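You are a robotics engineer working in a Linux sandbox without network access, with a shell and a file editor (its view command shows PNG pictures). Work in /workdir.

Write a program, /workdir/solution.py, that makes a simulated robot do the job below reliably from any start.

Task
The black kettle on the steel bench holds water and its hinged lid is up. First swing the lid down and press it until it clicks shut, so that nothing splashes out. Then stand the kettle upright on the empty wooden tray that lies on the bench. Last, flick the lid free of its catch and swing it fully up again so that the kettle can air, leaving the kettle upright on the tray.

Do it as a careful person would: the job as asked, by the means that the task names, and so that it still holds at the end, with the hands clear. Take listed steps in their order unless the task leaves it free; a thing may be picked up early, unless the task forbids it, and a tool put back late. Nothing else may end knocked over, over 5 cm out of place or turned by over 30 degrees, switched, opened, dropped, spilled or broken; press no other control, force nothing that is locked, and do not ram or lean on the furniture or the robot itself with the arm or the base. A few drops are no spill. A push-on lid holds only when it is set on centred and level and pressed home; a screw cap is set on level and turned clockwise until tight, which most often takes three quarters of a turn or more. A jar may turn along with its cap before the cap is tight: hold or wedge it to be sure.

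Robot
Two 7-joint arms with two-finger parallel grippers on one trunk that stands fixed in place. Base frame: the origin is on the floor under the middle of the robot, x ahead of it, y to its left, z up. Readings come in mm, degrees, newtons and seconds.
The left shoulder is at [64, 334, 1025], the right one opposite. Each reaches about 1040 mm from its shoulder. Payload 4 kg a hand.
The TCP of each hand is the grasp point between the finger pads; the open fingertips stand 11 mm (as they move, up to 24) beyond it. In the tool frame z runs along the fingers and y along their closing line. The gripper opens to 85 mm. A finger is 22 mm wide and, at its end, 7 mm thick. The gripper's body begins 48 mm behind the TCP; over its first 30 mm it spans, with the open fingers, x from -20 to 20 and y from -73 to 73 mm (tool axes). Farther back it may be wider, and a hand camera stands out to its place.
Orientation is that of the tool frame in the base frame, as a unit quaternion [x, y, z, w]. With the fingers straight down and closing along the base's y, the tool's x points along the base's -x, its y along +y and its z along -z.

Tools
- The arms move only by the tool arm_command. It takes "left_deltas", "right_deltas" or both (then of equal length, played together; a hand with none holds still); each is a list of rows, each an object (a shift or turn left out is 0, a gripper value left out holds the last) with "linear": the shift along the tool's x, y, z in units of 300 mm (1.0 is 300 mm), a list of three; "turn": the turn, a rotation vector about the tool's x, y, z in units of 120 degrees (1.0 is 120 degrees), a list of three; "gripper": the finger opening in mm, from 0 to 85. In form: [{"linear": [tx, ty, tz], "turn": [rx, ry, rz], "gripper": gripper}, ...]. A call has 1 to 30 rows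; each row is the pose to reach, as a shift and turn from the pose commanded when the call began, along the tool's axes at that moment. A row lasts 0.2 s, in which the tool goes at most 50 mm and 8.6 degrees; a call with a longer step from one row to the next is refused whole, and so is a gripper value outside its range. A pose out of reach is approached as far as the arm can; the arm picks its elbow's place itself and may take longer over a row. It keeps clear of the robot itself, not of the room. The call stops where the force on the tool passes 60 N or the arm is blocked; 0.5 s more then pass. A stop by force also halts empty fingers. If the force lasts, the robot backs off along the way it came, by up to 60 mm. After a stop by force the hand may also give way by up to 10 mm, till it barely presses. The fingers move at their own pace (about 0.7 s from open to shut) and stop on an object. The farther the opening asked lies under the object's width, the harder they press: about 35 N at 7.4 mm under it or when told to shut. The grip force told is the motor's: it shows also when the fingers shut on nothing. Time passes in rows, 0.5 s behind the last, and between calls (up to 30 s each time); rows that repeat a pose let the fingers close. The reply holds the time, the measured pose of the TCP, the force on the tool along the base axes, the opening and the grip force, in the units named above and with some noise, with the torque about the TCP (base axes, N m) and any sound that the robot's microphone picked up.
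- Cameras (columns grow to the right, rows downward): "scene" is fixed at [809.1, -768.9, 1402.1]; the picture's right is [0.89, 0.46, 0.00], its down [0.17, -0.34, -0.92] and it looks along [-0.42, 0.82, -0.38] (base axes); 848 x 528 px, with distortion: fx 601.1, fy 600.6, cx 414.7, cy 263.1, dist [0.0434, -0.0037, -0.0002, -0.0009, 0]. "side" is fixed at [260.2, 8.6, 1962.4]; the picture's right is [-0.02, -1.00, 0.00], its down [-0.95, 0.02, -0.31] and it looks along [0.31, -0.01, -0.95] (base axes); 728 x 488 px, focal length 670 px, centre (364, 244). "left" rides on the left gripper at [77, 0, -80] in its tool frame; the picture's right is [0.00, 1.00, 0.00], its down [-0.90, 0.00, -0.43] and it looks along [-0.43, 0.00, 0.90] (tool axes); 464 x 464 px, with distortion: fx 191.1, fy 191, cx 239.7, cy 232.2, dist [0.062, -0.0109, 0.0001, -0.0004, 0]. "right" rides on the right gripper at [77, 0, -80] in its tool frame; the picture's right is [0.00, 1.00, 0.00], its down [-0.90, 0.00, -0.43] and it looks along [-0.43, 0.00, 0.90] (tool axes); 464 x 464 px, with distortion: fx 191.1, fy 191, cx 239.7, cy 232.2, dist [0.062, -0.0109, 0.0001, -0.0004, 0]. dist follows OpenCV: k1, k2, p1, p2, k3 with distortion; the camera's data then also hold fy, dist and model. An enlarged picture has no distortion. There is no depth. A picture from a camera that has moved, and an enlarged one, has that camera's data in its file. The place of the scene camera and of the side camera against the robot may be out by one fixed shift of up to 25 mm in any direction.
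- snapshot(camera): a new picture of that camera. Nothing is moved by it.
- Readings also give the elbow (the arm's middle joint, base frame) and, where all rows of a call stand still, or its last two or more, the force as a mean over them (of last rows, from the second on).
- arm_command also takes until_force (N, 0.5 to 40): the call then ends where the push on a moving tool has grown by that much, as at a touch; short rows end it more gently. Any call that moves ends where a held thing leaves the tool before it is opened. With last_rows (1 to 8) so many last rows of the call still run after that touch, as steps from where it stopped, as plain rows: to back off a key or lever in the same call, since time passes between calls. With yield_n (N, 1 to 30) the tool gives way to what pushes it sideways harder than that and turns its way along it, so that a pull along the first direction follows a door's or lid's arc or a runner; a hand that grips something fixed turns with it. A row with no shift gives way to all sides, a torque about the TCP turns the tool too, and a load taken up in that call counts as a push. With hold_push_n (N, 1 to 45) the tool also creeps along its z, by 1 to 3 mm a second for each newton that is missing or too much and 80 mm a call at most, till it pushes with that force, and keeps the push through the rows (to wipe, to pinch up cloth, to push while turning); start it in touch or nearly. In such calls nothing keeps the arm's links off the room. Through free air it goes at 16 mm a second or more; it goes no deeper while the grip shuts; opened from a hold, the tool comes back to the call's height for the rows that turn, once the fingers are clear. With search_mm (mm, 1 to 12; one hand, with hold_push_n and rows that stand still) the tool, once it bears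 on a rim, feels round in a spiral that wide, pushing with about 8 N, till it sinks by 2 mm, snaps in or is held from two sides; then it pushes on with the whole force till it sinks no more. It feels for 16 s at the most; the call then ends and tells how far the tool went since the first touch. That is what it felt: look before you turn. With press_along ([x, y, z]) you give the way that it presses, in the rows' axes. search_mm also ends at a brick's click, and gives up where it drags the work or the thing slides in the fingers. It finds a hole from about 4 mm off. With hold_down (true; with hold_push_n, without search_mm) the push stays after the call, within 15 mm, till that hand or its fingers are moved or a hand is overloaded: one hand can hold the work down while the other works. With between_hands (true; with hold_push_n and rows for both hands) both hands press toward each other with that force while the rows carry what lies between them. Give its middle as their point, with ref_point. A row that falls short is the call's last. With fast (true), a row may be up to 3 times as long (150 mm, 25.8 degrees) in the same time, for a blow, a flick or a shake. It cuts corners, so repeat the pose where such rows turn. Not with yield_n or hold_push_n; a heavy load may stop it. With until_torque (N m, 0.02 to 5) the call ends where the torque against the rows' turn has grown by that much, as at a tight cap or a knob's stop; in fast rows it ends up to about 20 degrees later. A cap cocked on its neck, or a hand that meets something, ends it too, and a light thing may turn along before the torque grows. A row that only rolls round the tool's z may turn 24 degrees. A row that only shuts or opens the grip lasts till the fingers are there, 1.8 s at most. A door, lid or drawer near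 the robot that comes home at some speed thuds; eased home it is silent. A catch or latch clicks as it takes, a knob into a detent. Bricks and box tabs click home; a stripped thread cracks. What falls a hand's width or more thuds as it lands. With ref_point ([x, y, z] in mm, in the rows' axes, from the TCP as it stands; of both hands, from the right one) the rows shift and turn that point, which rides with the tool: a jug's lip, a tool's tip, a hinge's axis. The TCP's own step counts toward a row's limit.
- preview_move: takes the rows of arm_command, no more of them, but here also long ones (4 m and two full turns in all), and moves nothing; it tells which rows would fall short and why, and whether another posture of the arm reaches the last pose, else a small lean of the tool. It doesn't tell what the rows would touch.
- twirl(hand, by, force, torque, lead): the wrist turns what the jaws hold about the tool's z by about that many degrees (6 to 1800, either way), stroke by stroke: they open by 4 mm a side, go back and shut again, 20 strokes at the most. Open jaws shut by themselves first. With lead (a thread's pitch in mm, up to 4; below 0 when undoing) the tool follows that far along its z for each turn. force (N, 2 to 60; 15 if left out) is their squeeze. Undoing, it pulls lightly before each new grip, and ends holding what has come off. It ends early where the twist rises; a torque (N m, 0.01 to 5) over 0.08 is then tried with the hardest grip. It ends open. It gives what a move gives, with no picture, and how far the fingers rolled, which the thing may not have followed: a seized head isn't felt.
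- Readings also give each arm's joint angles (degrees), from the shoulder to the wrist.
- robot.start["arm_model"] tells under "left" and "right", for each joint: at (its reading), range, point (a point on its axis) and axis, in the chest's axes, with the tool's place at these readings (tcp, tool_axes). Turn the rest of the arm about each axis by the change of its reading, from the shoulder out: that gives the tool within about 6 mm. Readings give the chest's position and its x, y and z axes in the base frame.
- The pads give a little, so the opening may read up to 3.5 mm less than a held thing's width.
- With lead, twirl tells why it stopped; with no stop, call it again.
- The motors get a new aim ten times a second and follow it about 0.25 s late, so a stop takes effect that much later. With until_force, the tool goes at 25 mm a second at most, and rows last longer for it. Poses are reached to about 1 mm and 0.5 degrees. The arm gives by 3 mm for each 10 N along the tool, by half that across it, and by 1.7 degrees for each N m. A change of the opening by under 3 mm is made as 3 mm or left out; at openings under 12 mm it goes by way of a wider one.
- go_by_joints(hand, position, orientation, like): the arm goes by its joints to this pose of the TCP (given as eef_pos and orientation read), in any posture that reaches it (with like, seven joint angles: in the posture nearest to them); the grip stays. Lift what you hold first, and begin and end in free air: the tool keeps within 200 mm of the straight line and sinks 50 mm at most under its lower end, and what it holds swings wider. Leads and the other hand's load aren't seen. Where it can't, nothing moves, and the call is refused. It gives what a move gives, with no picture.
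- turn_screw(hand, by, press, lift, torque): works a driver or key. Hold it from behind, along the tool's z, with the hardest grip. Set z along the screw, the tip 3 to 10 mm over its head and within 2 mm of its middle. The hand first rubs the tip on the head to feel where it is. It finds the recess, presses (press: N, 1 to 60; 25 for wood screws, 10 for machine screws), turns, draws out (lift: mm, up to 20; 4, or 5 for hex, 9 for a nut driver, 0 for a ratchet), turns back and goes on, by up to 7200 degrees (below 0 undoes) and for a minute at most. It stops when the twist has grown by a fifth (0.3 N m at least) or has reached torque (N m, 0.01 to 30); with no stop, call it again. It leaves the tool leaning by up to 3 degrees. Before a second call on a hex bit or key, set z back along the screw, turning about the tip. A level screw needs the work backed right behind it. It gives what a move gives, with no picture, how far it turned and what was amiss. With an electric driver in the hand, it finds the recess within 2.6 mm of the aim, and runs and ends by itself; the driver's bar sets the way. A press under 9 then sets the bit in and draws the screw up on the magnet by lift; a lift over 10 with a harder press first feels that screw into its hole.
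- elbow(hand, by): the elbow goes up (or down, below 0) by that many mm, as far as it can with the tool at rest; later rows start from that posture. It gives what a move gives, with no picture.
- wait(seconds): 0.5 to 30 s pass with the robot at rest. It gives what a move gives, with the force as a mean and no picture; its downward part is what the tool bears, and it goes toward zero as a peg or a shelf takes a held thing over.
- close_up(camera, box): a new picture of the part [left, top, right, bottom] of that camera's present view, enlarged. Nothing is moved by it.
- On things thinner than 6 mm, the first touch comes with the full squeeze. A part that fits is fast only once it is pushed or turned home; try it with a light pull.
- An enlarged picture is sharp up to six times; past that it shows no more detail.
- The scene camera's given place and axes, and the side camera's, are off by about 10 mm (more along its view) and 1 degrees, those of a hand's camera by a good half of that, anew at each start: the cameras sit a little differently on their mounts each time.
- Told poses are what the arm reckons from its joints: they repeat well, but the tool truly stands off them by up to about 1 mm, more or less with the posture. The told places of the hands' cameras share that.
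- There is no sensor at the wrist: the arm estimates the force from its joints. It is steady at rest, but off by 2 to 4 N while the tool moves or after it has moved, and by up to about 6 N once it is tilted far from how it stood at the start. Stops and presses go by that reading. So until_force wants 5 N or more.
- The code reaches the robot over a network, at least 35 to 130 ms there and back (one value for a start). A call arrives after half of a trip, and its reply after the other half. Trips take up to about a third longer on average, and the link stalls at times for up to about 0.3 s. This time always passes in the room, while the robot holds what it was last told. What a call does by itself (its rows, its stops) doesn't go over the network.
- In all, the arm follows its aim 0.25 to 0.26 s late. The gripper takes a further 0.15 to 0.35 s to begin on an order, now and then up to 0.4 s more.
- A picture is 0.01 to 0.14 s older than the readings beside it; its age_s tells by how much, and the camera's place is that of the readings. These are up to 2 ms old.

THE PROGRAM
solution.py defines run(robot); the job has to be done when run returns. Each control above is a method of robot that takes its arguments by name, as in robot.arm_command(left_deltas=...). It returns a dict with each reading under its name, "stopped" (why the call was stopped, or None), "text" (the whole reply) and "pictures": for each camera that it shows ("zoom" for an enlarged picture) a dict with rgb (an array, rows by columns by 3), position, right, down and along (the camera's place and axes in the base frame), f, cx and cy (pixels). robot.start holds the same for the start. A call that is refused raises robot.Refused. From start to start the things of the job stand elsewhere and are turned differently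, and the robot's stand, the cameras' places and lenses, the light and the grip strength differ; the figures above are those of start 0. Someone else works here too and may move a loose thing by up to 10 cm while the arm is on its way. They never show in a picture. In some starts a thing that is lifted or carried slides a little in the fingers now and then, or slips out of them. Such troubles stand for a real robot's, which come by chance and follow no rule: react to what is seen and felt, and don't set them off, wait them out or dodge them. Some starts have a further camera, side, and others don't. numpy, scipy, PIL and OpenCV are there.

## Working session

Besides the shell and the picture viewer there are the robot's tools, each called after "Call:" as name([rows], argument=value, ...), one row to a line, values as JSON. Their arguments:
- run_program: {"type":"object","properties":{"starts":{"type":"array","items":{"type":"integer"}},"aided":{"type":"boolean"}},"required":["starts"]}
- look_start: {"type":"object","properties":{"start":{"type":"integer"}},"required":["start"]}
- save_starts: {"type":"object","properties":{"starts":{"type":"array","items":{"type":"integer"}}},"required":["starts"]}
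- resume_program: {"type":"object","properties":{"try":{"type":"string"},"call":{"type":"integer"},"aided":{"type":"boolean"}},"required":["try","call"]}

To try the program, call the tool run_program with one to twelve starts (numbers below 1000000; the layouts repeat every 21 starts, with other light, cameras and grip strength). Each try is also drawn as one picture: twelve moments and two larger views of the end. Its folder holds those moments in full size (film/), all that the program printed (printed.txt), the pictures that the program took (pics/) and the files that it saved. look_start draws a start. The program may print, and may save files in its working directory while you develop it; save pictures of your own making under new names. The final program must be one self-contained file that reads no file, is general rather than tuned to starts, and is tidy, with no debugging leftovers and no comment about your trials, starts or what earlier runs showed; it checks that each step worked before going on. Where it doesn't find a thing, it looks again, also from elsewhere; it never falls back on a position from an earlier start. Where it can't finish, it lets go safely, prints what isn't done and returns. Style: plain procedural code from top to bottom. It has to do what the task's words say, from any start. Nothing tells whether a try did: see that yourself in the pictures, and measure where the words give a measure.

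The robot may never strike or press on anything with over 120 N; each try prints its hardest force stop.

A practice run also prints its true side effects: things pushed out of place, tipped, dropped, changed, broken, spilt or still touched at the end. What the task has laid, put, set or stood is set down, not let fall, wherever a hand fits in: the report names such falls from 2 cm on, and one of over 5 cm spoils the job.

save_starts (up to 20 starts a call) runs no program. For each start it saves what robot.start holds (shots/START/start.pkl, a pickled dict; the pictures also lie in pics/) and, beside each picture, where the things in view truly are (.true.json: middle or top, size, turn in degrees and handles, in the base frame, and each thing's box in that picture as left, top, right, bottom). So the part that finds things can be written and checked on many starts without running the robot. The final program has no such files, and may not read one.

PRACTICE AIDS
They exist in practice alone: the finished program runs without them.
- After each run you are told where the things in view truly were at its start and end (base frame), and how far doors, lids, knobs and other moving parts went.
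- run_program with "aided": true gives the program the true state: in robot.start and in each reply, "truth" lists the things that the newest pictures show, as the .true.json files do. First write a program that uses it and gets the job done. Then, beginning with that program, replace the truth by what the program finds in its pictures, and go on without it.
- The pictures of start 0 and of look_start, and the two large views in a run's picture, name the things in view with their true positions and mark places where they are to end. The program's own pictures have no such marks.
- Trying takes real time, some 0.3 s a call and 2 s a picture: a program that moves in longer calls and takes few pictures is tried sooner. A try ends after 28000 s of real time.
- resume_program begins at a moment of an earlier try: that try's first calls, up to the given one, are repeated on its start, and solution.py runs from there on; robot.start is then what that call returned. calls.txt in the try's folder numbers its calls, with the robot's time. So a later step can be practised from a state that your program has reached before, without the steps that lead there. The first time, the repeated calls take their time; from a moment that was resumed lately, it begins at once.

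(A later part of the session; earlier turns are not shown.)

```bash
cd /workdir && ls && ls src dev runs && cat dev/mk.sh && cat src/a_head.py src/b_plan.py
```

```text
dev
pics
runs
shots
solution.py
src
start0
tab.py
dev:
base.py
collect.py
e1.py
e2.py
e3.py
e4.py
feas.py
feas2.py
kin.py
lib.py
mk.sh
q1.py
q2.py
q3.py
q4.py
q5.py
q6.py
refit.py
shapefit.py
spy.py
sum.sh
t1.py
t2.py
t3.py
t4.py
t5.py
t6.py
v1.py
v2.py
x1.py
x2.py
x3.py

runs:
003_start10
003_start2
003_start4
004_start2
005_start2
006_start17
007_start5
008_start4
009_start16
010_start0
010_start12
011_start0
011_start1
011_start11
011_start15
011_start18
011_start3
011_start6
011_start8
012_start0
012_start8
013_start0
014_start8
015_start8
016_start0
016_start12
016_start5
016_start9
017_start5
018_start1
018_start12
018_start2
018_start3
018_start4
018_start5
018_start6
018_start7

src:
a_head.py
b_plan.py
c_move.py
d_sight.py
e_find.py
f_job.py
#!/bin/bash
cd /workdir; cat src/a_head.py <(echo;echo) src/[b-z]_*.py "$@" > solution.py; python3 -c "import solution" && wc -l solution.py; rm -rf __pycache__
"""Shut the kettle's lid, stand the kettle on the wooden tray, and open the lid again.

Lengths are in mm, angles in degrees, poses are 4 x 4 matrices in the base frame.
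The kettle's frame has its origin in the middle of the foot, x towards the handle, z up.
The lid's frame has its origin on the hinge and the kettle's axes when the lid is shut.
"""
import cv2
import numpy as np
from scipy.spatial.transform import Rotation

HANDS = ("left", "right")
SIDE = {"left": 1, "right": -1}
OTHER = {"left": "right", "right": "left"}
UP = np.array([0.0, 0.0, 1.0])

BENCH_HEIGHT = 850.0            # a first guess; the pictures refine it
HINGE = (62.0, 0.0, 199.0)
KNOB_REACH = 74.0               # from the hinge to the knob's axis
HANDLE_REACH = 124.5            # from the kettle's axis to the handle's upright bar
SWITCH_SIDE = -60.0             # the switch's azimuth from the handle
LID_UP, LID_STOP = 75.0, 82.0   # the lid stays up from LID_UP on
TRAY_SIZE = (360.0, 200.0)
TRAY_FLOOR, TRAY_RIM = 6.0, 22.0
CARRY_HEIGHT = 46.0
HANDLE_ROLL = 38.0
LOOP_OPENING = 64.0
WEIGHTS = (22.9, 15.8, 27.0, 15.5)                      # N: upper arm, forearm, hand, kettle
JOINT_STRENGTH = (38.5, 38.5, 38.5, 38.5, 8.8, 8.8, 8.8)  # N m, from the shoulder to the wrist
REST_POSTURE = (-66, 10, 0, 66, -47, 104, 47)
VIEW_DISTANCE = 400.0
FAINTEST_EDGE = 2.0
SLID = (30, 30, 0, 0, 0, 10)
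STILL = (10, 10, 0, 0, 0, 0.5)
HELD = (8, 8, 10, 5, 5, 5)


class Trouble(Exception):
    """A step cannot be finished."""


# ---------------------------------------------------------------- poses

def pose_of(position=(0, 0, 0), rotation=np.eye(3)):
    pose = np.eye(4)
    pose[:3, :3] = rotation
    pose[:3, 3] = position
    return pose


def shift(x=0.0, y=0.0, z=0.0):
    return pose_of((x, y, z))


def turn(axis, angle):
    return pose_of(rotation=Rotation.from_euler(axis, angle, degrees=True).as_matrix())


def standing(x, y, z, yaw):
    return shift(x, y, z) @ turn("z", yaw)


def yaw_of(pose):
    return np.degrees(np.arctan2(pose[1, 0], pose[0, 0]))


def tilt_of(pose):
    return np.degrees(np.arccos(min(1.0, pose[2, 2])))


def wrapped(angle):
    return (angle + 180) % 360 - 180


def applied(pose, points):
    return points @ pose[:3, :3].T + pose[:3, 3]


def direction(azimuth, elevation=0.0):
    a, e = np.radians([azimuth, elevation])
    return np.array([np.cos(a) * np.cos(e), np.sin(a) * np.cos(e), np.sin(e)])


def tool_pose(position, z_axis, x_axis):
    return pose_of(position, np.column_stack([x_axis, np.cross(z_axis, x_axis), z_axis]))


def apart(a, b):
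    """Distance and angle between two poses."""
    angle = Rotation.from_matrix(a[:3, :3].T @ b[:3, :3]).magnitude()
    return np.linalg.norm(a[:3, 3] - b[:3, 3]), np.degrees(angle)


def between(a, b, count):
    """Poses in even steps from a (left out) to b."""
    spin = Rotation.from_matrix(a[:3, :3].T @ b[:3, :3]).as_rotvec()
    return [pose_of(a[:3, 3] + (b[:3, 3] - a[:3, 3]) * t, a[:3, :3] @ Rotation.from_rotvec(spin * t).as_matrix())
            for t in np.arange(1, count + 1) / count]


def raised(pose, height):
    return shift(z=max(0.0, height - pose[2, 3])) @ pose


def lid_frame(angle):
    return shift(*HINGE) @ turn("y", angle)


# ---------------------------------------------------------------- reach and clearance

# Balls (x, y, z, radius) in the tool frame that cover the hand behind its fingers.
HAND_BALLS = np.array([[0, 42, -58, 22], [0, -42, -58, 22], [0, 0, -80, 34], [0, 0, -125, 48], [0, 0, -185, 48],
                       [0, 0, -245, 50], [77, 0, -85, 25], [58, 28, -170, 28], [58, -28, -170, 28]], float)


def read_arm(start, hand):
    model = start["arm_model"][hand]
    chest = pose_of(start["chest position"], np.array(start["chest axes"], float).T)
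    axes = np.array(model["axis"], float) @ chest[:3, :3].T
    return {"at": np.radians(model["at"]), "limits": np.radians(model["range"]),
            "axes": axes / np.linalg.norm(axes, axis=1, keepdims=True),
            "points": applied(chest, np.array(model["point"], float)),
            "tool": chest @ pose_of(model["tcp"], np.array(model["tool_axes"]).T)}


def forward(arm, joints):
    """Tool poses, joint axes and joint places for many postures (radians) at once."""
    count = len(joints)
    rotation, offset = np.tile(np.eye(3), (count, 1, 1)), np.zeros((count, 3))
    axes, places = np.empty((count, 7, 3)), np.empty((count, 7, 3))
    for i, (axis, point) in enumerate(zip(arm["axes"], arm["points"])):
        axes[:, i], places[:, i] = rotation @ axis, rotation @ point + offset
        cross = np.cross(np.eye(3), axis)
        angle = (joints[:, i] - arm["at"][i])[:, None, None]
        rotation = rotation @ (np.eye(3) + np.sin(angle) * cross + (1 - np.cos(angle)) * (cross @ cross))
        offset = places[:, i] - rotation @ point
    chain = np.tile(np.eye(4), (count, 1, 1))
    chain[:, :3, :3], chain[:, :3, 3] = rotation, offset
    return chain @ arm["tool"], axes, places


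def inverse(arm, joints, goals, rounds):
    """Postures near the given ones that reach the goals, and whether they do."""
    low, high = arm["limits"].T
    for left in range(rounds, -1, -1):
        tool, axes, places = forward(arm, joints)
        spin = Rotation.from_matrix(goals[:, :3, :3] @ tool[:, :3, :3].transpose(0, 2, 1)).as_rotvec()
        error = np.hstack([(goals[:, :3, 3] - tool[:, :3, 3]) / 300, spin])
        if left == 0:
            return joints, np.linalg.norm(error, axis=1) < 0.01
        rates = np.concatenate([np.cross(axes, tool[:, None, :3, 3] - places) / 300, axes], axis=2)
        jacobian = rates.transpose(0, 2, 1)
        inward = -0.12 * (left > 2) * ((2 * joints - low - high) / (high - low))[..., None] ** 7
        wanted = np.linalg.solve(jacobian @ rates + 0.001 * np.eye(6), error[..., None] - jacobian @ inward)
        step = (inward + rates @ wanted)[..., 0]
        joints = np.clip(joints + step / np.maximum(1, np.abs(step).max(axis=1, keepdims=True) / 0.5), low, high)


def strain(arm, joints, kettles):
    """For each posture, the largest share of its strength that a joint needs to bear the arm and the kettle."""
    tool, axes, places = forward(arm, joints)
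    ends = np.concatenate([places[:, 1:6:2], tool[:, None, :3, 3]], axis=1)
    middles = np.concatenate([(ends[:, :-1] + ends[:, 1:]) / 2, kettles[:, None, :3, 3]], axis=1)
    borne = np.multiply(WEIGHTS, np.arange(7)[:, None] < [2, 4, 6, 7])
    levers = ((middles[:, None] - places[:, :, None]) * borne[..., None]).sum(axis=2) / 1000
    return (np.abs((np.cross(levers, UP) * axes).sum(axis=2)) / JOINT_STRENGTH).max(axis=1)


def arm_balls(arm, joints):
    """Middles (posture, ball, xyz) and radii of balls that cover the arm."""
    tool, _, places = forward(arm, joints)
    shoulder, elbow, wrist = places[:, 1], places[:, 3], places[:, 5]
    links = [shoulder + (elbow - shoulder) * t for t in (0.5, 0.75)] + \
            [elbow + (wrist - elbow) * t for t in (0, 0.25, 0.5, 0.75, 1)]
    hand = HAND_BALLS[:, :3] @ tool[:, :3, :3].transpose(0, 2, 1) + tool[:, None, :3, 3]
    return np.concatenate([hand, np.stack(links, axis=1)], axis=1), np.r_[HAND_BALLS[:, 3], [58.0] * len(links)]


def to_drum(points, radius, bottom, top):
    outward = np.hypot(points[..., 0], points[..., 1]) - radius
    upward = np.maximum(bottom - points[..., 2], points[..., 2] - top)
    return np.hypot(np.maximum(outward, 0), np.maximum(upward, 0)) + np.minimum(np.maximum(outward, upward), 0)


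def to_kettle(points, kettles, lid):
    """Distance from points (posture, ball, xyz) to the kettle, which has a pose for each posture."""
    local = (points - kettles[:, None, :3, 3]) @ kettles[:, :3, :3]
    body = to_drum(local, np.interp(local[..., 2], [0, 196], [79, 60]), 0, 200)
    spout = np.linalg.norm(local - [-66, 0, 182], axis=-1) - 20
    handle = np.linalg.norm(local - np.clip(local, [60, 0, 40], [HANDLE_REACH, 0, 181]), axis=-1) - 12
    cover = to_drum(applied(np.linalg.inv(lid_frame(lid)), local) + [HINGE[0], 0, 0], 59, -8, 8)
    return np.min([body, spout, handle, cover], axis=0)


def to_room(world, hand, points, radii):
    """The least gap that each posture leaves to the bench, the things at its back and the robot."""
    x, y, z = np.moveaxis(points, -1, 0)
    bench = np.where(x < 220, z - world["bench"] - 55, z - world["bench"] - TRAY_RIM)
    clutter = np.maximum(850 - x, z - world["bench"] - np.interp(x, [880, 1000], [120, 330]))
    clutter += np.interp(y, [-500, -400, -200, -100], [0, 90, 90, 0])
    pole = np.hypot(x, y) - 50
    column = np.where(z < 1080, np.hypot(x - 60, np.abs(y) - 330) - 55, 500)
    others, sizes = arm_balls(world["arms"][OTHER[hand]], joints_of(world, OTHER[hand])[None])
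    other = (np.linalg.norm(points[:, :, None] - others[0], axis=-1) - sizes).min(axis=2) - 20
    return (np.min([bench, clutter, pole, column, other], axis=0) - radii).min(axis=1)


def on_tray(world, position):
    """How far a point lies from the tray's middle, along and across it."""
    return np.abs(applied(np.linalg.inv(world["tray"]), position)[:2])


def beside_tray(world, position):
    """How far a point lies outside the tray's rim."""
    return np.linalg.norm(np.maximum(0, on_tray(world, position) - np.divide(TRAY_SIZE, 2)))


def joints_of(world, hand):
    return np.radians(world["reading"][hand + "_joint angles"])


def seed_postures(world, hand, goals):
    """Elbow-up postures of several kinds from which to look for each goal."""
    arm = world["arms"][hand]
    way = (goals @ [0, 0, -300, 1])[:, :3] - arm["points"][1]
    heading = np.degrees(np.arctan2(way[:, 1], way[:, 0])) * np.sign(arm["axes"][0, 2])
    seeds = [np.tile(joints_of(world, hand), (len(goals), 1))]
    for swing in (-45, 0, 45):
        for bend, roll, spin in ((60, 0, 90), (60, 0, -90), (-50, 0, 90), (-50, 0, -90), (60, 100, 0), (60, -100, 0)):
            seed = np.tile([swing, 25.0, swing, 90, roll, bend, spin], (len(goals), 1))
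            seed[:, 0] += heading
            seeds.append(np.radians(seed))
    return np.concatenate(seeds), np.tile(np.arange(len(goals)), len(seeds))


def rank_ways(world, hand, ways, kettles, lids, costs):
    """Follow every way (a row of tool poses) with the arm's model, from many first postures.

    kettles and lids tell how the kettle stands at each pose. The ways that the arm can follow
    with room to spare come back as choices, best first.
    """
    arm = world["arms"][hand]
    low, high = arm["limits"].T
    ways = np.asarray(ways)
    kettles = np.broadcast_to(kettles, ways.shape)
    stretch = np.linalg.norm((ways @ [0, 0, -309, 1])[..., :3] - arm["points"][1], axis=2)
    usable = np.flatnonzero((stretch.max(axis=1) < 730) & (stretch.min(axis=1) > 245))
    if not len(usable):
        return []
    _, firsts, kinds = np.unique(np.round(ways[usable, 0], 2), axis=0, return_index=True, return_inverse=True)
    seeds, kind = seed_postures(world, hand, ways[usable[firsts], 0])
    seeds, reached = inverse(arm, seeds, ways[usable[firsts[kind]], 0], 22)
    seeds, kind = seeds[reached], kind[reached]
    _, distinct = np.unique(np.column_stack([kind, np.round(seeds / 0.6)]), axis=0, return_index=True)
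    seed, way = np.nonzero(kind[distinct, None] == kinds.ravel())
    first, way = seeds[distinct][seed], usable[way]
    joints = first
    cost = np.asarray(costs, float)[way] + 2.5 * np.abs(first - joints_of(world, hand)).max(axis=1)
    worst = np.zeros(len(way))
    for step, lid in enumerate(lids):
        if not len(way):
            return []
        before = joints
        joints, reached = inverse(arm, before, ways[way, step], 5 if step else 0)
        points, radii = arm_balls(arm, joints)
        room = to_room(world, hand, points, radii)
        gaps = to_kettle(points, kettles[way, step], lid) - radii
        margin = np.degrees(np.minimum(joints - low, high - joints).min(axis=1))
        elbow = points[:, len(HAND_BALLS) + 2, 2] - world["bench"]
        swing = np.abs(joints - before).max(axis=1)
        lifted = kettles[way, step, 2, 3] > kettles[way, 0, 2, 3] + TRAY_RIM
        effort = lifted * strain(arm, joints, kettles[way, step])
        worst = np.maximum(worst, np.maximum(0, 18 - margin) + 0.1 * np.maximum(0, 50 - room)
                           + 0.06 * np.maximum(0, 380 - elbow) + 10 * np.maximum(0, swing - 0.6)
                           + 120 * np.maximum(0, effort - 0.86))
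        good = (reached & (margin > 2) & (room > 5) & (elbow > 200) & (swing < 1.5) & (effort < 0.94)
                & (gaps[:, 2:].min(axis=1) > 5) & (gaps[:, :2].min(axis=1) > -6))
        joints, first, way, cost, worst = joints[good], first[good], way[good], cost[good], worst[good]
    return [{"cost": cost[i] + worst[i], "hand": hand, "number": way[i], "way": ways[way[i]], "posture": first[i]}
            for i in np.argsort(cost + worst)]


# ---------------------------------------------------------------- grips and ways

def knob_grip(azimuth, elevation):
    """Tool pose in the lid's frame that pinches the knob, with the fingertips just off the lid."""
    back = direction(azimuth, elevation)
    height = 13.5 + 10 * back[2] + 11 * np.hypot(back[0], back[1])
    return tool_pose([-KNOB_REACH, 0, height] + 13 * back, -back, direction(azimuth, elevation + 90))


def handle_grip(side, pitch):
    """Tool pose in the kettle's frame with one finger through the handle's loop.

    The jaws are rolled: the inner finger lies high, under the top bar, the outer one lower,
    so that the pads' edges bear the kettle's torque and the top bar hooks on should it slide.
    """
    ahead, upward = direction(side * 90, -pitch), direction(side * 90, 90 - pitch)
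    roll = np.radians(HANDLE_ROLL)
    position = [HANDLE_REACH, 0, 129 - 0.3 * pitch] - 2 * ahead
    return tool_pose(position, ahead, direction(0) * np.sin(roll) + upward * np.cos(roll))


def top_grip(lean, flip):
    """Tool pose in the kettle's frame that pinches the handle's upper bend from above."""
    position = [HANDLE_REACH - 32, 0, 147.5] + 33 * direction(0, 80 - 0.6 * lean)
    return tool_pose(position, -direction(0, 90 - lean), direction(0, -lean)) @ turn("z", flip)


def free_height(world):
    """The height from which on the hand may travel over the kettle."""
    return world["kettle"][2, 3] + (400 if world["lid"] > 20 else 330)


def knob_way(world, grip, start, end):
    """Tool poses and lid angles: from high up to the knob, along the lid's arc, and away."""
    angles = list(np.linspace(start, end, 6))
    arc = [world["kettle"] @ lid_frame(angle) @ grip for angle in angles]
    before, after = arc[0] @ shift(z=-90), arc[-1] @ shift(z=-70)
    top = world["kettle"][2, 3]
    high = [raised(before, top + (400 if start else 330)), raised(after, top + (400 if end else 330))]
    way = [high[0], *between(high[0], before, 2), *arc, after, *between(after, high[1], 2)]
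    return way, [start] * 3 + angles + [end] * 3


def carry_track(start, goal, spin):
    """Kettle poses from start up, over to the goal, and down; the track bows away from the back of the bench."""
    track = []
    for t in np.linspace(0, 1, 8):
        x, y = start[:2, 3] + (goal[:2] - start[:2, 3]) * t
        x -= max(0.0, x - 620) * min(1.0, 1.5 * np.sin(np.pi * t))
        track.append(standing(x, y, start[2, 3] + CARRY_HEIGHT, yaw_of(start) + spin * t))
    return [start, *track, standing(*goal, yaw_of(start) + spin)]


def handle_way(world, grip, track):
    """Tool poses and kettle poses: from high up to the handle, along the kettle's track, and away."""
    before, after = track[0] @ grip @ shift(z=-90), track[-1] @ grip @ shift(z=-65)
    high = [raised(pose, free_height(world)) for pose in (before, after)]
    way = [high[0], *between(high[0], before, 2), *(pose @ grip for pose in track), after,
           *between(after, high[1], 2)]
    return way, [track[0]] * 3 + track + [track[-1]] * 3


def rank_for_both(world, ways, kettles, lids, costs, details):
    """The choices of either hand while the other one rests, each with the details of its way."""
    resting = {**world, "reading": {hand + "_joint angles": REST_POSTURE for hand in HANDS}}
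    found = [choice for hand in HANDS for choice in rank_ways(resting, hand, ways, kettles, lids, costs)]
    return [{**choice, **details[choice["number"]]} for choice in sorted(found, key=lambda choice: choice["cost"])]


def plan_lid(world, end):
    """Choices for swinging the lid by its knob."""
    kinds = [(azimuth, elevation) for azimuth in range(0, 360, 15) for elevation in (10, 20, 32, 48, 65, 90, 115)]
    grips = [knob_grip(*kind) for kind in kinds]
    ways, lids = zip(*(knob_way(world, grip, world["lid"], end) for grip in grips))
    costs = [0.03 * abs(elevation - 60) + 0.2 * max(0, 30 - elevation) for _, elevation in kinds]
    return rank_for_both(world, ways, world["kettle"], lids[0], costs, [{"grip": grip} for grip in grips])


def plan_handling(world, grips, tracks):
    """Choices for moving the kettle along one of the tracks (by spin) with one of the grips (each with its cost)."""
    details = [{"grip": grip, "spin": spin, "track": track} for grip, _ in grips for spin, track in tracks.items()]
    ways, kettles = zip(*(handle_way(world, detail["grip"], detail["track"]) for detail in details))
    costs = [cost + 0.03 * abs(spin) for _, cost in grips for spin in tracks]
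    return rank_for_both(world, ways, np.array(kettles), [0] * len(ways[0]), costs, details)


def plan_carry(world, goal):
    """Choices for carrying the kettle to the goal."""
    grips = [(handle_grip(side, pitch), 0.15 * pitch) for side in (1, -1) for pitch in (0, 10, 20)]
    return plan_handling(world, grips, {spin: carry_track(world["kettle"], goal, spin) for spin in range(-140, 141, 10)})


def plan_turn(world):
    """Choices for turning the kettle where it stands, such that its switch keeps clear of the tray."""
    tracks = {spin: [world["kettle"] @ turn("z", angle) for angle in np.linspace(0, spin, 10)]
              for spin in range(-180, 181, 20) if spin}
    tracks = {spin: track for spin, track in tracks.items()
              if min(beside_tray(world, applied(pose, 110 * direction(SWITCH_SIDE))) for pose in track[1:]) > 25}
    grips = [(top_grip(lean, flip), 0.05 * lean) for lean in (0, 25, 50) for flip in (0, 180)]
    return plan_handling(world, grips, tracks) if tracks else []


def view_pose(world, hand, middle, azimuth, elevation, roll, glance):
    """Tool pose whose camera looks at a point from that side; with a glance, the point lies off centre."""
    back = direction(azimuth, elevation)
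    eye = tool_pose(middle + VIEW_DISTANCE * back, -back, direction(azimuth, elevation + 90))
    return eye @ turn("z", roll) @ turn("x", glance) @ shift(*-world["lenses"][hand]["in_tool"][:3, 3])


def plan_views(world, hand, middle, pattern, cost_of):
    """Choices for viewing a point, with the hand at each (roll, glance) of the pattern in turn.

    The views are every third pose of the way. cost_of(azimuth, elevation) rates the side to look from.
    """
    ways, costs = [], []
    for azimuth in range(0, 360, 20):
        for elevation in (35, 47, 60):
            for roll in (-90, 0, 90, 180):
                stops = [view_pose(world, hand, middle, azimuth, elevation, roll + r, glance) for r, glance in pattern]
                way = [raised(stops[0], free_height(world))]
                for stop in [*stops, raised(stops[-1], free_height(world))]:
                    way += between(way[-1], stop, 3)
                ways.append(way)
            costs += [cost_of(azimuth, elevation)] * 4
    return rank_ways(world, hand, ways, world["kettle"], [world["lid"]] * len(ways[0]), costs)
```

```bash
cd /workdir && cat src/c_move.py src/d_sight.py
```

```text
# ---------------------------------------------------------------- moving

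def note(world, reply):
    """Keep the readings of a reply and count the clicks heard."""
    if "left_eef_pos" in reply:
        world["reading"] = reply
    world["clicks"] += "click" in reply["text"]
    return reply


def tcp(world, hand):
    reading = world["reading"]
    return pose_of(reading[hand + "_eef_pos"], Rotation.from_quat(reading[hand + "_orientation"]).as_matrix())


def gap_of(world, hand):
    return world["reading"][hand + "_finger_gap"]


def load_on(world, hand):
    """The downward force on the hand at rest."""
    return -note(world, world["robot"].wait(seconds=0.6))[hand + "_ft_force"][2]


def rows_to(start, poses):
    steps = np.linalg.inv(start) @ np.array(poses)
    spins = np.degrees(Rotation.from_matrix(steps[:, :3, :3]).as_rotvec())
    return [{"linear": (step[:3, 3] / 300).tolist(), "turn": (spin / 120).tolist()} for step, spin in zip(steps, spins)]


def in_steps(start, way, pace):
    """The way, cut into steps of at most pace mm and a matching angle."""
    poses = [start]
    for goal in way:
        length, angle = apart(poses[-1], goal)
        poses += between(poses[-1], goal, int(max(length, 5.5 * angle) / pace) + 1)
    return poses[1:]


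def move(world, hand, way, pace=40, **stops):
    """Follow a way of tool poses; False if the hand was stopped or fell short."""
    start = tcp(world, hand)
    poses = in_steps(start, way, pace)
    for first in range(0, len(poses), 22):
        part = poses[first:first + 22]
        reply = note(world, world["robot"].arm_command(**{hand + "_deltas": rows_to(start, part)}, **stops))
        if reply["stopped"] or "out of reach" in reply["text"]:
            return False
        start = part[-1]
    return True


def set_fingers(world, hand, opening):
    note(world, world["robot"].arm_command(**{hand + "_deltas": [{"gripper": float(opening)}]}))


def in_reach(world, hand, way):
    """Whether the arm, as it stands, can follow the way."""
    try:
        reply = note(world, world["robot"].preview_move(**{hand + "_deltas": rows_to(tcp(world, hand), way)}))
    except world["robot"].Refused:
        return False
    return "every row is in reach" in reply["text"]


def travel(world, hand, pose, posture):
    """Go by the joints from one high pose to another; False if the arm does not get there."""
    try:
        note(world, world["robot"].go_by_joints(
            hand=hand, position=pose[:3, 3].tolist(), orientation=Rotation.from_matrix(pose[:3, :3]).as_quat().tolist(),
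            like=np.degrees(posture).tolist()))
    except world["robot"].Refused as refusal:
        print("DEV refused", hand, refusal)
        return False
    note(world, world["robot"].wait(seconds=0.5))
    return max(apart(tcp(world, hand), pose)) < 6


def rest(world, hand):
    """Bring a hand that is high up to its place at the side, from where it overlooks the bench."""
    posture = np.radians(REST_POSTURE)
    goal = forward(world["arms"][hand], posture[None])[0][0]
    if max(apart(tcp(world, hand), goal)) < 15:
        return
    for _ in range(4):
        if travel(world, hand, goal, posture):
            return
        move(world, hand, between(tcp(world, hand), raised(goal, world["bench"] + 470), 3)[:1])
    raise Trouble(f"the {hand} arm cannot get out of the way")


def get_ready(world, choices):
    """Bring a hand to the beginning of the first way that it can follow, and give that choice."""
    for number in (0, 1, 2, 4, 8, 16, 32, 64):
        if number < len(choices):
            choice = choices[number]
            hand, way = choice["hand"], choice["way"]
            rest(world, OTHER[hand])
            if travel(world, hand, way[0], choice["posture"]) and in_reach(world, hand, way):
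                return choice
            print("DEV not ready", number, hand)
    return None


# ---------------------------------------------------------------- shapes

def ring(radius, z, count=48):
    angles = (np.arange(count) + 0.5) * 2 * np.pi / count
    return np.column_stack([radius * np.cos(angles), radius * np.sin(angles), np.full(count, float(z))])


def kettle_parts(lid):
    """A shape is a list of convex parts, each with its name and its corners."""
    body = np.vstack([ring(77.2, 0), ring(78.5, 2.5), ring(69.6, 100), ring(58.2, 193)])
    spout = np.array([[x, side * y, z] for side in (1, -1)
                      for x, y, z in ((-77, 3, 193), (-74, 8, 193), (-55, 26, 193), (-64, 0, 145))])
    switch = applied(turn("z", SWITCH_SIDE), np.array([[x, y, z] for x in (98, 122) for y in (-11, 11) for z in (18, 24)]))
    slices = [applied(shift(x, 0, z) @ turn("y", 90 + bend), ring(11.3, 0, 16)) for x, z, bend in (
        (60, 175.5, 0), (92.6, 179, 0), (108.4, 174.8, 30), (120, 163.3, 60), (124.1, 147.5, 90),
        (124.1, 66.8, 90), (120.6, 54, 120), (111.2, 44.5, 150), (98.3, 41, 180), (70, 34.6, 180))]
    disc = np.vstack([np.maximum(ring(radius, z) - [60, 0, 0], [-cut, -radius, z]) for radius, z, cut in (
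        (52.4, -7.6, 96.3), (58.5, -1.6, 102.6), (58.5, 1.2, 102.6), (29, 7.5, 102.6))])
    knob = np.vstack([ring(9, 17.6, 16), ring(12, 20.6, 16), ring(12, 24.2, 16), ring(8, 27.2, 16)]) - [KNOB_REACH, 0, 0]
    stem = np.vstack([ring(5, 0, 8), ring(5, 18, 8)]) - [KNOB_REACH, 0, 0]
    return ([("body", corners) for corners in (body, spout, switch)]
            + [("handle", np.vstack(pair)) for pair in zip(slices, slices[1:])]
            + [("lid", applied(lid_frame(lid), corners)) for corners in (disc, knob, stem)])


def tray_parts():
    corners = ring(20, TRAY_RIM - 2, 24)
    return [("rim", corners + np.sign(corners) * [TRAY_SIZE[0] / 2 - 20, TRAY_SIZE[1] / 2 - 20, 0])]


def kettle_balls(kettle, lid):
    balls = np.array([[0, 0, 35, 90], [0, 0, 105, 80], [0, 0, 170, 76], [108, 0, 65, 45], [108, 0, 150, 45],
                      [*applied(lid_frame(lid), np.array([-60, 0, 0])), 68]], float)
    return np.column_stack([applied(kettle, balls[:, :3]), balls[:, 3]])


def finger_balls(gap):
    ahead = 13 * (1 - (gap / 85) ** 2)
    return np.array([[0, side * y, z, radius] for side in (1, -1) for y, z, radius in
                     ((gap / 2 + 4, ahead + 2, 16), (gap / 2 + 7, ahead - 16, 19), (gap / 2 + 14, ahead - 36, 24),
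                      (gap / 4 + 32, -56, 28))])


# ---------------------------------------------------------------- pictures

def robot_balls(world, hands=HANDS):
    """Balls (x, y, z, radius) that cover the arms as they stand."""
    balls = []
    for hand in hands:
        middles, radii = arm_balls(world["arms"][hand], joints_of(world, hand)[None])
        fingers = finger_balls(gap_of(world, hand))
        balls += [np.column_stack([middles[0], radii]),
                  np.column_stack([applied(tcp(world, hand), fingers[:, :3]), fingers[:, 3]])]
    return np.vstack(balls)


def look(world, hand, middle=None, radius=0.0):
    """A picture from a hand's camera: of all that it sees, or enlarged round a point."""
    lens = world["lenses"][hand]
    size = lens["rgb"].shape[0]
    half, centre = size / 2, np.full(2, size / 2)
    if middle is not None:
        local = applied(np.linalg.inv(tcp(world, hand) @ lens["in_tool"]), np.asarray(middle))
        if local[2] > radius:
            half = min(half, lens["f"] * radius * np.linalg.norm(local) / local[2] ** 2)
            centre = np.clip(local[:2] / local[2] * lens["f"] + [lens["cx"], lens["cy"]], half, size - half)
    box = [int(value) for value in (*(centre - half), *(centre + half))]
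    picture = note(world, world["robot"].close_up(camera=hand, box=box))["pictures"]["zoom"]
    colours = cv2.GaussianBlur(picture["rgb"].astype(np.float32), (0, 0), 0.9)
    brown = (colours[..., 0] - colours[..., 2]) * 100 / (np.median(colours) + 1)
    return {"camera": camera_pose(picture) @ world["mounts"][hand], "f": picture["f"], "balls": robot_balls(world),
            "centre": np.array([picture["cx"], picture["cy"]]),
            "kettle": colours.mean(axis=2), "tray": -brown}


def camera_pose(picture):
    axes = np.column_stack([picture["right"], picture["down"], picture["along"]])
    return pose_of(picture["position"], Rotation.from_matrix(axes).as_matrix())


def remounted(views, mount):
    return [{**view, "camera": view["camera"] @ mount} for view in views]


def projected(view, points):
    """Pixels and depths of points."""
    local = (points - view["camera"][:3, 3]) @ view["camera"][:3, :3]
    depth = np.maximum(local[..., 2], 1.0)
    return local[..., :2] / depth[..., None] * view["f"] + view["centre"], depth


def sampled(image, pixels):
    """The image's values at a table of pixels."""
    if not pixels.size:
        return np.zeros(pixels.shape[:2])
    pixels = pixels.astype(np.float32)
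    return cv2.remap(image, pixels[..., 0], pixels[..., 1], cv2.INTER_LINEAR, borderMode=cv2.BORDER_REPLICATE)


def unhidden(eye, points, balls):
    """Which points have none of the balls between them and the eye."""
    rays = points - eye
    lengths = np.linalg.norm(rays, axis=-1)
    free = np.ones(lengths.shape, bool)
    for *middle, radius in balls:
        towards = middle - eye
        if towards @ towards > (radius + 8) ** 2:
            abreast = rays @ towards / lengths
            along = np.clip(abreast, 0, lengths)
            free &= towards @ towards + along * (along - 2 * abreast) > radius ** 2
    return free


def in_sight(view, points):
    pixels, depth = projected(view, points)
    inside = (pixels > 4).all(axis=-1) & (pixels < np.array(view["kettle"].shape[::-1]) - 5).all(axis=-1)
    seen = inside & (depth > 30)
    seen[seen] = unhidden(view["camera"][:3, 3], points[seen], view["balls"])
    return seen


# ---------------------------------------------------------------- outlines

def outline(view, parts, pose):
    """The visible outline of a shape: its points (own frame), outward normals (picture) and part names."""
    cover = np.zeros(view["kettle"].shape, np.uint8)
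    points, normals, names = [], [], []
    for name, corners in parts:
        pixels, depth = projected(view, applied(pose, corners))
        corners, pixels, depth = corners[depth > 15], pixels[depth > 15], depth[depth > 15]
        if len(corners) < 3:
            continue
        hull = cv2.convexHull(pixels.astype(np.float32), returnPoints=False)[:, 0]
        cv2.fillConvexPoly(cover, np.round(16 * pixels[hull]).astype(np.int32), 1, shift=4)
        ahead = np.roll(hull, -1)
        sides = pixels[ahead] - pixels[hull]
        lengths = np.linalg.norm(sides, axis=1) + 1e-9
        marks = np.r_[0, np.cumsum(lengths * (depth[hull] + depth[ahead]) / 2 / view["f"])]
        side, share = np.divmod(np.interp(np.arange(1.5, marks[-1], 3), marks, np.arange(len(marks))), 1)
        side = side.astype(int)
        points.append(corners[hull[side]] + share[:, None] * (corners[ahead] - corners[hull])[side])
        normals.append(sides[side, ::-1] * [1, -1] / lengths[side, None])
        names += [name] * len(side)
    if not names:
        return np.zeros((0, 3)), np.zeros((0, 2)), np.array([], str)
    points, normals, names = np.vstack(points), np.vstack(normals), np.array(names)
    pixels, _ = projected(view, applied(pose, points))
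    free = sampled(cover, (pixels + 2.5 * normals)[None])[0] == 0
    free[free] = in_sight(view, applied(pose, points[free]))
    return points[free], normals[free], names[free]


def darker_inside(image, pixels, outward):
    """A score for outline pixels: above zero where the image is darker inside than outside."""
    return np.clip(sampled(image, pixels + outward) - sampled(image, pixels - outward), -6, 18) - 6


def slide_outline(view, thing, parts, pose, reach):
    """Slide the outline as a whole over the picture, by up to reach (mm), to where it fits best."""
    points, normals, _ = outline(view, parts, pose)
    pixels, depth = projected(view, applied(pose, points))
    scale = view["f"] / depth
    steps = np.arange(-reach, reach + 1, 4.0)
    tries = pixels + np.stack(np.meshgrid(steps, steps), axis=-1).reshape(-1, 1, 2) * scale[:, None]
    scores = darker_inside(view[thing], tries[:, ::2], 4 * (scale[:, None] * normals)[::2]).sum(axis=1)
    return {"points": points, "normals": normals, "scale": scale, "pixels": tries[scores.argmax()],
            "clear": np.ones(len(points), bool), "score": scores.max()}


def edges_near(view, thing, parts, pose, reach):
    """For each point of the outline, the clearest edge within reach (mm) that is darker inside."""
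    points, normals, names = outline(view, parts, pose)
    pixels, depth = projected(view, applied(pose, points))
    scale = view["f"] / depth
    offsets = np.linspace(-reach, reach, 41)
    line = pixels[:, None] + offsets[:, None] * (scale[:, None] * normals)[:, None]
    rise = sampled(view[thing], line + normals[:, None]) - sampled(view[thing], line - normals[:, None])
    best = (rise * np.exp(-0.5 * (offsets / reach) ** 2)).argmax(axis=1)
    return {"points": points, "normals": normals, "names": names, "scale": scale, "off": offsets[best],
            "pixels": line[np.arange(len(best)), best], "clear": rise[np.arange(len(best)), best] > FAINTEST_EDGE}


def nudge(values):
    return pose_of(values[:3], Rotation.from_rotvec(np.radians(values[3:])).as_matrix())


def fit(views, thing, parts, pose, sway, reaches, mount_sway=(0,) * 6):
    """Shift a shape till its outline lies on the edges in the views.

    sway tells how far it may be off along and about the base axes. With mount_sway, the
    views' camera is set right as well. Gives the pose and the change of the camera's mount.
    """
    def tried(x):
        change = x * np.r_[sway, mount_sway]
        return shift(*pose[:3, 3]) @ nudge(change[:6]) @ pose_of(rotation=pose[:3, :3]), nudge(change[6:])

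    def misses(x):
        placed, mount = tried(x)
        gaps = [((projected(view, applied(placed, edge["points"]))[0] - edge["pixels"]) * edge["normals"]).sum(axis=1)
                / edge["scale"] for view, edge in zip(remounted(views, mount), edges)]
        return np.concatenate(gaps)[np.concatenate([edge["clear"] for edge in edges])]

    x = np.zeros(12)
    for reach in reaches:
        placed, mount = tried(x)
        match = slide_outline if reach > 10 else edges_near
        edges = [match(view, thing, parts, placed, reach) for view in remounted(views, mount)]
        now = misses(x)
        slopes = np.column_stack([(misses(x + 0.001 * unit) - now) / 0.001 for unit in np.eye(12)])
        for _ in range(5):
            weighted = slopes.T * 0.2 / (1 + (4 * now / reach) ** 2)
            step = -np.linalg.solve(weighted @ slopes + np.eye(12), weighted @ now + x)
            x, now = x + step, now + slopes @ step
    return tried(x)


def agreement(views, thing, parts, pose, part=None):
    """The share of a shape's outline (or of one part's) that lies on edges, and its length in mm."""
    hits = []
    for view in views:
        edge = edges_near(view, thing, parts, pose, 6)
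        hit = edge["clear"] & (np.abs(edge["off"]) < 1.2 + 1 / edge["scale"])
        hits += list(hit if part is None else hit[edge["names"] == part])
    return sum(hits) / max(1, len(hits)), 3 * len(hits)


# ---------------------------------------------------------------- searching pictures

def bench_grid(step):
    return np.stack(np.meshgrid(np.arange(240, 1040, step), np.arange(-720, 720, step), indexing="ij"), axis=-1)


def best_three(score, places):
    """The numbers of the three best places that lie well apart."""
    numbers = []
    for _ in range(3):
        numbers.append(score.argmax())
        score = np.where(np.linalg.norm(places - places[numbers[-1]], axis=1) < 70, -np.inf, score)
    return numbers


def kettle_spots(views, height):
    """The places on the bench where a kettle's cone would stand out darkest."""
    places = bench_grid(8.0).reshape(-1, 2)
    angles, heights = np.array([(side * 90, z) for side in (1, -1) for z in range(15, 190, 28)]
                               + [(a, 0) for a in range(-60, 61, 20)] + [(a, 194) for a in range(120, 241, 30)]).T
    score = np.zeros(len(places))
    for view in views:
        towards = view["camera"][:2, 3] - places
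        around = np.arctan2(towards[:, 1], towards[:, 0])[:, None] + np.radians(angles)
        outward = np.stack([np.cos(around), np.sin(around), 0 * around], axis=-1) * (79 - 0.1 * heights[:, None])
        axis = np.column_stack([places, np.full(len(places), height)])[:, None] + heights[:, None] * UP
        inside, outside = (sampled(view["kettle"], projected(view, axis + share * outward)[0]) for share in (0.8, 1.22))
        contrast = np.clip((outside - inside) / (outside + inside + 10), -0.1, 0.3)
        score += (contrast * in_sight(view, axis + outward)).mean(axis=1)
    return [shift(*places[i], height) for i in best_three(score, places)]


def best_turn(views, parts, spot):
    """The pose, turned about the spot's upright axis, in which the kettle's outline fits best."""
    return max((spot @ turn("z", yaw) for yaw in range(0, 360, 8)), key=lambda pose: sum(
        slide_outline(view, "kettle", parts, pose, 28)["score"] for view in views[::1 + len(views) // 3]))


def search_kettle(views, spot, sway, mount_sway=(0,) * 6):
    """The kettle's pose near a spot, the lid's angle and the change of the camera's mount."""
    found = []
    for lid in (0, LID_UP):
        parts = kettle_parts(lid)
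        pose, mount = fit(views, "kettle", parts, best_turn(views, parts, spot), sway, (32, 12, 8, 6, 4), mount_sway)
        found.append((support(remounted(views, mount), "kettle", parts, pose), pose, mount))
    _, pose, mount = max(found, key=lambda one: one[0])
    lid = lid_angle(remounted(views, mount), pose, LID_UP)
    pose, change = fit(remounted(views, mount), "kettle", kettle_parts(lid), pose, sway, (6, 4, 3), mount_sway)
    return pose, lid, mount @ change


def lid_angle(views, pose, expected):
    """In which of its resting places the lid is; where the views hardly tell, the expected one."""
    return max((0, LID_UP, LID_STOP),
               key=lambda lid: support(views, "kettle", kettle_parts(lid), pose) + 60 * (lid == expected))


def support(views, thing, parts, pose):
    """The length of outline that lies on edges, less the length that does not."""
    share, length = agreement(views, thing, parts, pose)
    return (2 * share - 1) * length


def tray_spots(views, height):
    """The poses at which a rectangle of the tray's size stands out brownest from the bench."""
    step = 5.0
    grid = bench_grid(step)
    points = np.concatenate([grid, np.full((*grid.shape[:2], 1), height + TRAY_RIM)], axis=-1)
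    plan, count = np.zeros(grid.shape[:2]), np.zeros(grid.shape[:2])
    for view in views:
        seen = in_sight(view, points)
        tone = sampled(view["tray"], projected(view, points)[0])
        if seen.any():
            plan += seen * np.interp(np.median(tone[seen]) - tone, [0, 25, 90, 130], [0, 1, 1, 0])
            count += seen
    plan /= np.maximum(count, 1)
    offsets = np.stack(np.meshgrid(*[np.arange(-240, 241, step)] * 2, indexing="ij"), axis=-1)
    yaws, scores = np.arange(0, 180, 4), []
    for yaw in yaws:
        beyond = (np.abs(offsets @ turn("z", yaw)[:2, :2]) - np.divide(TRAY_SIZE, 2)).max(axis=-1)
        inside, around = (beyond < 0) & (beyond > -40), (beyond > 0) & (beyond < 25)
        kernel = inside / inside.sum() - around / around.sum()
        scores.append(cv2.filter2D(plan, -1, kernel, borderType=cv2.BORDER_CONSTANT).ravel())
    places, yaws = grid.reshape(-1, 2), yaws[np.argmax(scores, axis=0)]
    return [standing(*places[i], height, yaws[i]) for i in best_three(np.max(scores, axis=0), places)]
```

```bash
cd /workdir && cat src/e_find.py
```

```text
# ---------------------------------------------------------------- finding the things

def middle_of(world):
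    return applied(world["kettle"], np.array([20.0, 0, 150 if world["lid"] else 115]))


def floor_at(world, position):
    """The height of what a kettle stands on at that place."""
    inside = "tray" in world and (on_tray(world, position) < np.divide(TRAY_SIZE, 2) - 60).all()
    return world["bench"] + TRAY_FLOOR * inside


def tour(world, hand, middle, radius, pattern, cost_of):
    """Enlarged pictures of a point from close by; the hand ends high up. None are taken if it cannot get there."""
    choice = get_ready(world, plan_views(world, hand, middle, pattern, cost_of))
    views = []
    if choice:
        for stop in range(len(pattern)):
            move(world, hand, choice["way"][1 + 3 * stop:4 + 3 * stop])
            views.append(look(world, hand, middle, radius))
        move(world, hand, choice["way"][-1:])
    return views


def lookouts(world):
    """Put the hands in one place after another to overlook the bench; yields the hands to look with."""
    for hand in HANDS:
        rest(world, hand)
    yield HANDS
    yield HANDS
    for hand, y in (("right", -250), ("left", 250), ("right", 0), ("left", -100)):
        middle = np.array([620, y, world["bench"] + 200])
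        if get_ready(world, plan_views(world, hand, middle, [(0, 0)], lambda azimuth, elevation: -0.3 * elevation)):
            yield (hand,)
        rest(world, hand)


def fits_well(views, lid, pose, least=0.6):
    share, length = agreement(views, "kettle", kettle_parts(lid), pose)
    return share > least and length > 250


def find_kettle(world):
    """Search the bench for the kettle and see how its lid stands."""
    for hands in lookouts(world):
        for spot in kettle_spots([look(world, hand) for hand in hands], world["bench"]):
            spot[2, 3] = floor_at(world, spot[:3, 3])
            views = [look(world, hand, spot[:3, 3] + 150 * UP, 220) for hand in hands]
            for some in [views] + [[view] for view in views[::-1] if len(views) > 1]:
                pose, lid, _ = search_kettle(some, spot, SLID)
                if fits_well(some, lid, pose):
                    world.update(kettle=pose, lid=lid)
                    return
    raise Trouble("no upright kettle is to be seen")


def refit_kettle(views, lid, guess, sway):
    """The kettle's pose near a guess; where it may have slid, it may also have been turned right round."""
    parts = kettle_parts(lid)
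    pose, _ = fit(views, "kettle", parts, guess, sway, (24, 8, 6, 4, 3))
    if sway == SLID:
        turned, _ = fit(views, "kettle", parts, best_turn(views, parts, pose), sway, (24, 8, 6, 4, 3))
        if support(views, "kettle", parts, turned) > support(views, "kettle", parts, pose) + 100:
            return turned
    return pose


def check_kettle(world, hands, sway):
    """Look whether the kettle is about where it is thought to be, and if so, where exactly."""
    views = [look(world, hand, middle_of(world), 200) for hand in hands]
    pose = refit_kettle(views, world["lid"], world["kettle"], sway)
    if not fits_well(views, world["lid"], pose, 0.5):
        return False
    world["kettle"] = pose
    return True


def take_stock(world):
    """Rest both arms and see where the kettle stands and how its lid does."""
    for hand in HANDS:
        rest(world, hand)
    views = [look(world, hand, middle_of(world), 200) for hand in HANDS]
    pose = refit_kettle(views, world["lid"], world["kettle"], SLID)
    lid = lid_angle(views, pose, world["lid"])
    pose, _ = fit(views, "kettle", kettle_parts(lid), pose, SLID, (6, 4, 3))
    if fits_well(views, lid, pose):
        world.update(kettle=pose, lid=lid)
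    else:
        find_kettle(world)


def fit_tray(world, views, guess):
    """Find the tray's rim near the guess; True if it is there."""
    views = [{**view, "balls": np.vstack([view["balls"], kettle_balls(world["kettle"], world["lid"])])} for view in views]
    pose, _ = fit(views, "tray", tray_parts(), guess, SLID, (28, 12, 8, 5, 3))
    share, length = agreement(views, "tray", tray_parts(), pose)
    if share < 0.75 or length < 400:
        return False
    world["tray"] = pose
    return True


def search_tray(world, hands):
    """Search what these hands' cameras see for the tray; True if it is found."""
    views = [look(world, hand) for hand in hands]
    for view in views:
        view["balls"] = np.vstack([view["balls"], kettle_balls(world["kettle"], world["lid"])])
    for spot in tray_spots(views, world["bench"]):
        nearest = min(hands, key=lambda hand: apart(tcp(world, hand), spot)[0])
        if fit_tray(world, [look(world, nearest, spot[:3, 3], 230)], spot):
            return True
    return False


def find_tray(world):
    if not any(search_tray(world, hands) for hands in lookouts(world)):
        raise Trouble("no tray is to be seen")


def calibrate(world, hand):
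    """Learn how a hand's camera sits on its mount, from views of the kettle with the wrist rolled."""
    for attempt in range(4):
        spot = shift(*world["kettle"][:3, 3])
        side = 180 + 90 * attempt
        views = tour(world, hand, spot[:3, 3] + 150 * UP, 230, [(-90, 22), (-30, -22), (30, 22), (90, -22)],
                     lambda azimuth, elevation: 0.1 * abs(elevation - 47) + 0.05 * attempt * abs(wrapped(azimuth - side)))
        if views:
            pose, lid, mount = search_kettle(views, spot, (30, 30, 1.5, 0, 0, 10), (7, 7, 7, 0.6, 0.6, 0.6))
            if all(fits_well([view], lid, pose) for view in remounted(views, mount)):
                world["mounts"][hand] = world["mounts"][hand] @ mount
                world.update(kettle=standing(*pose[:2, 3], spot[2, 3], yaw_of(pose)), lid=lid)
                return
        find_kettle(world)
    raise Trouble(f"the {hand} camera gets no clear view of the kettle")
```

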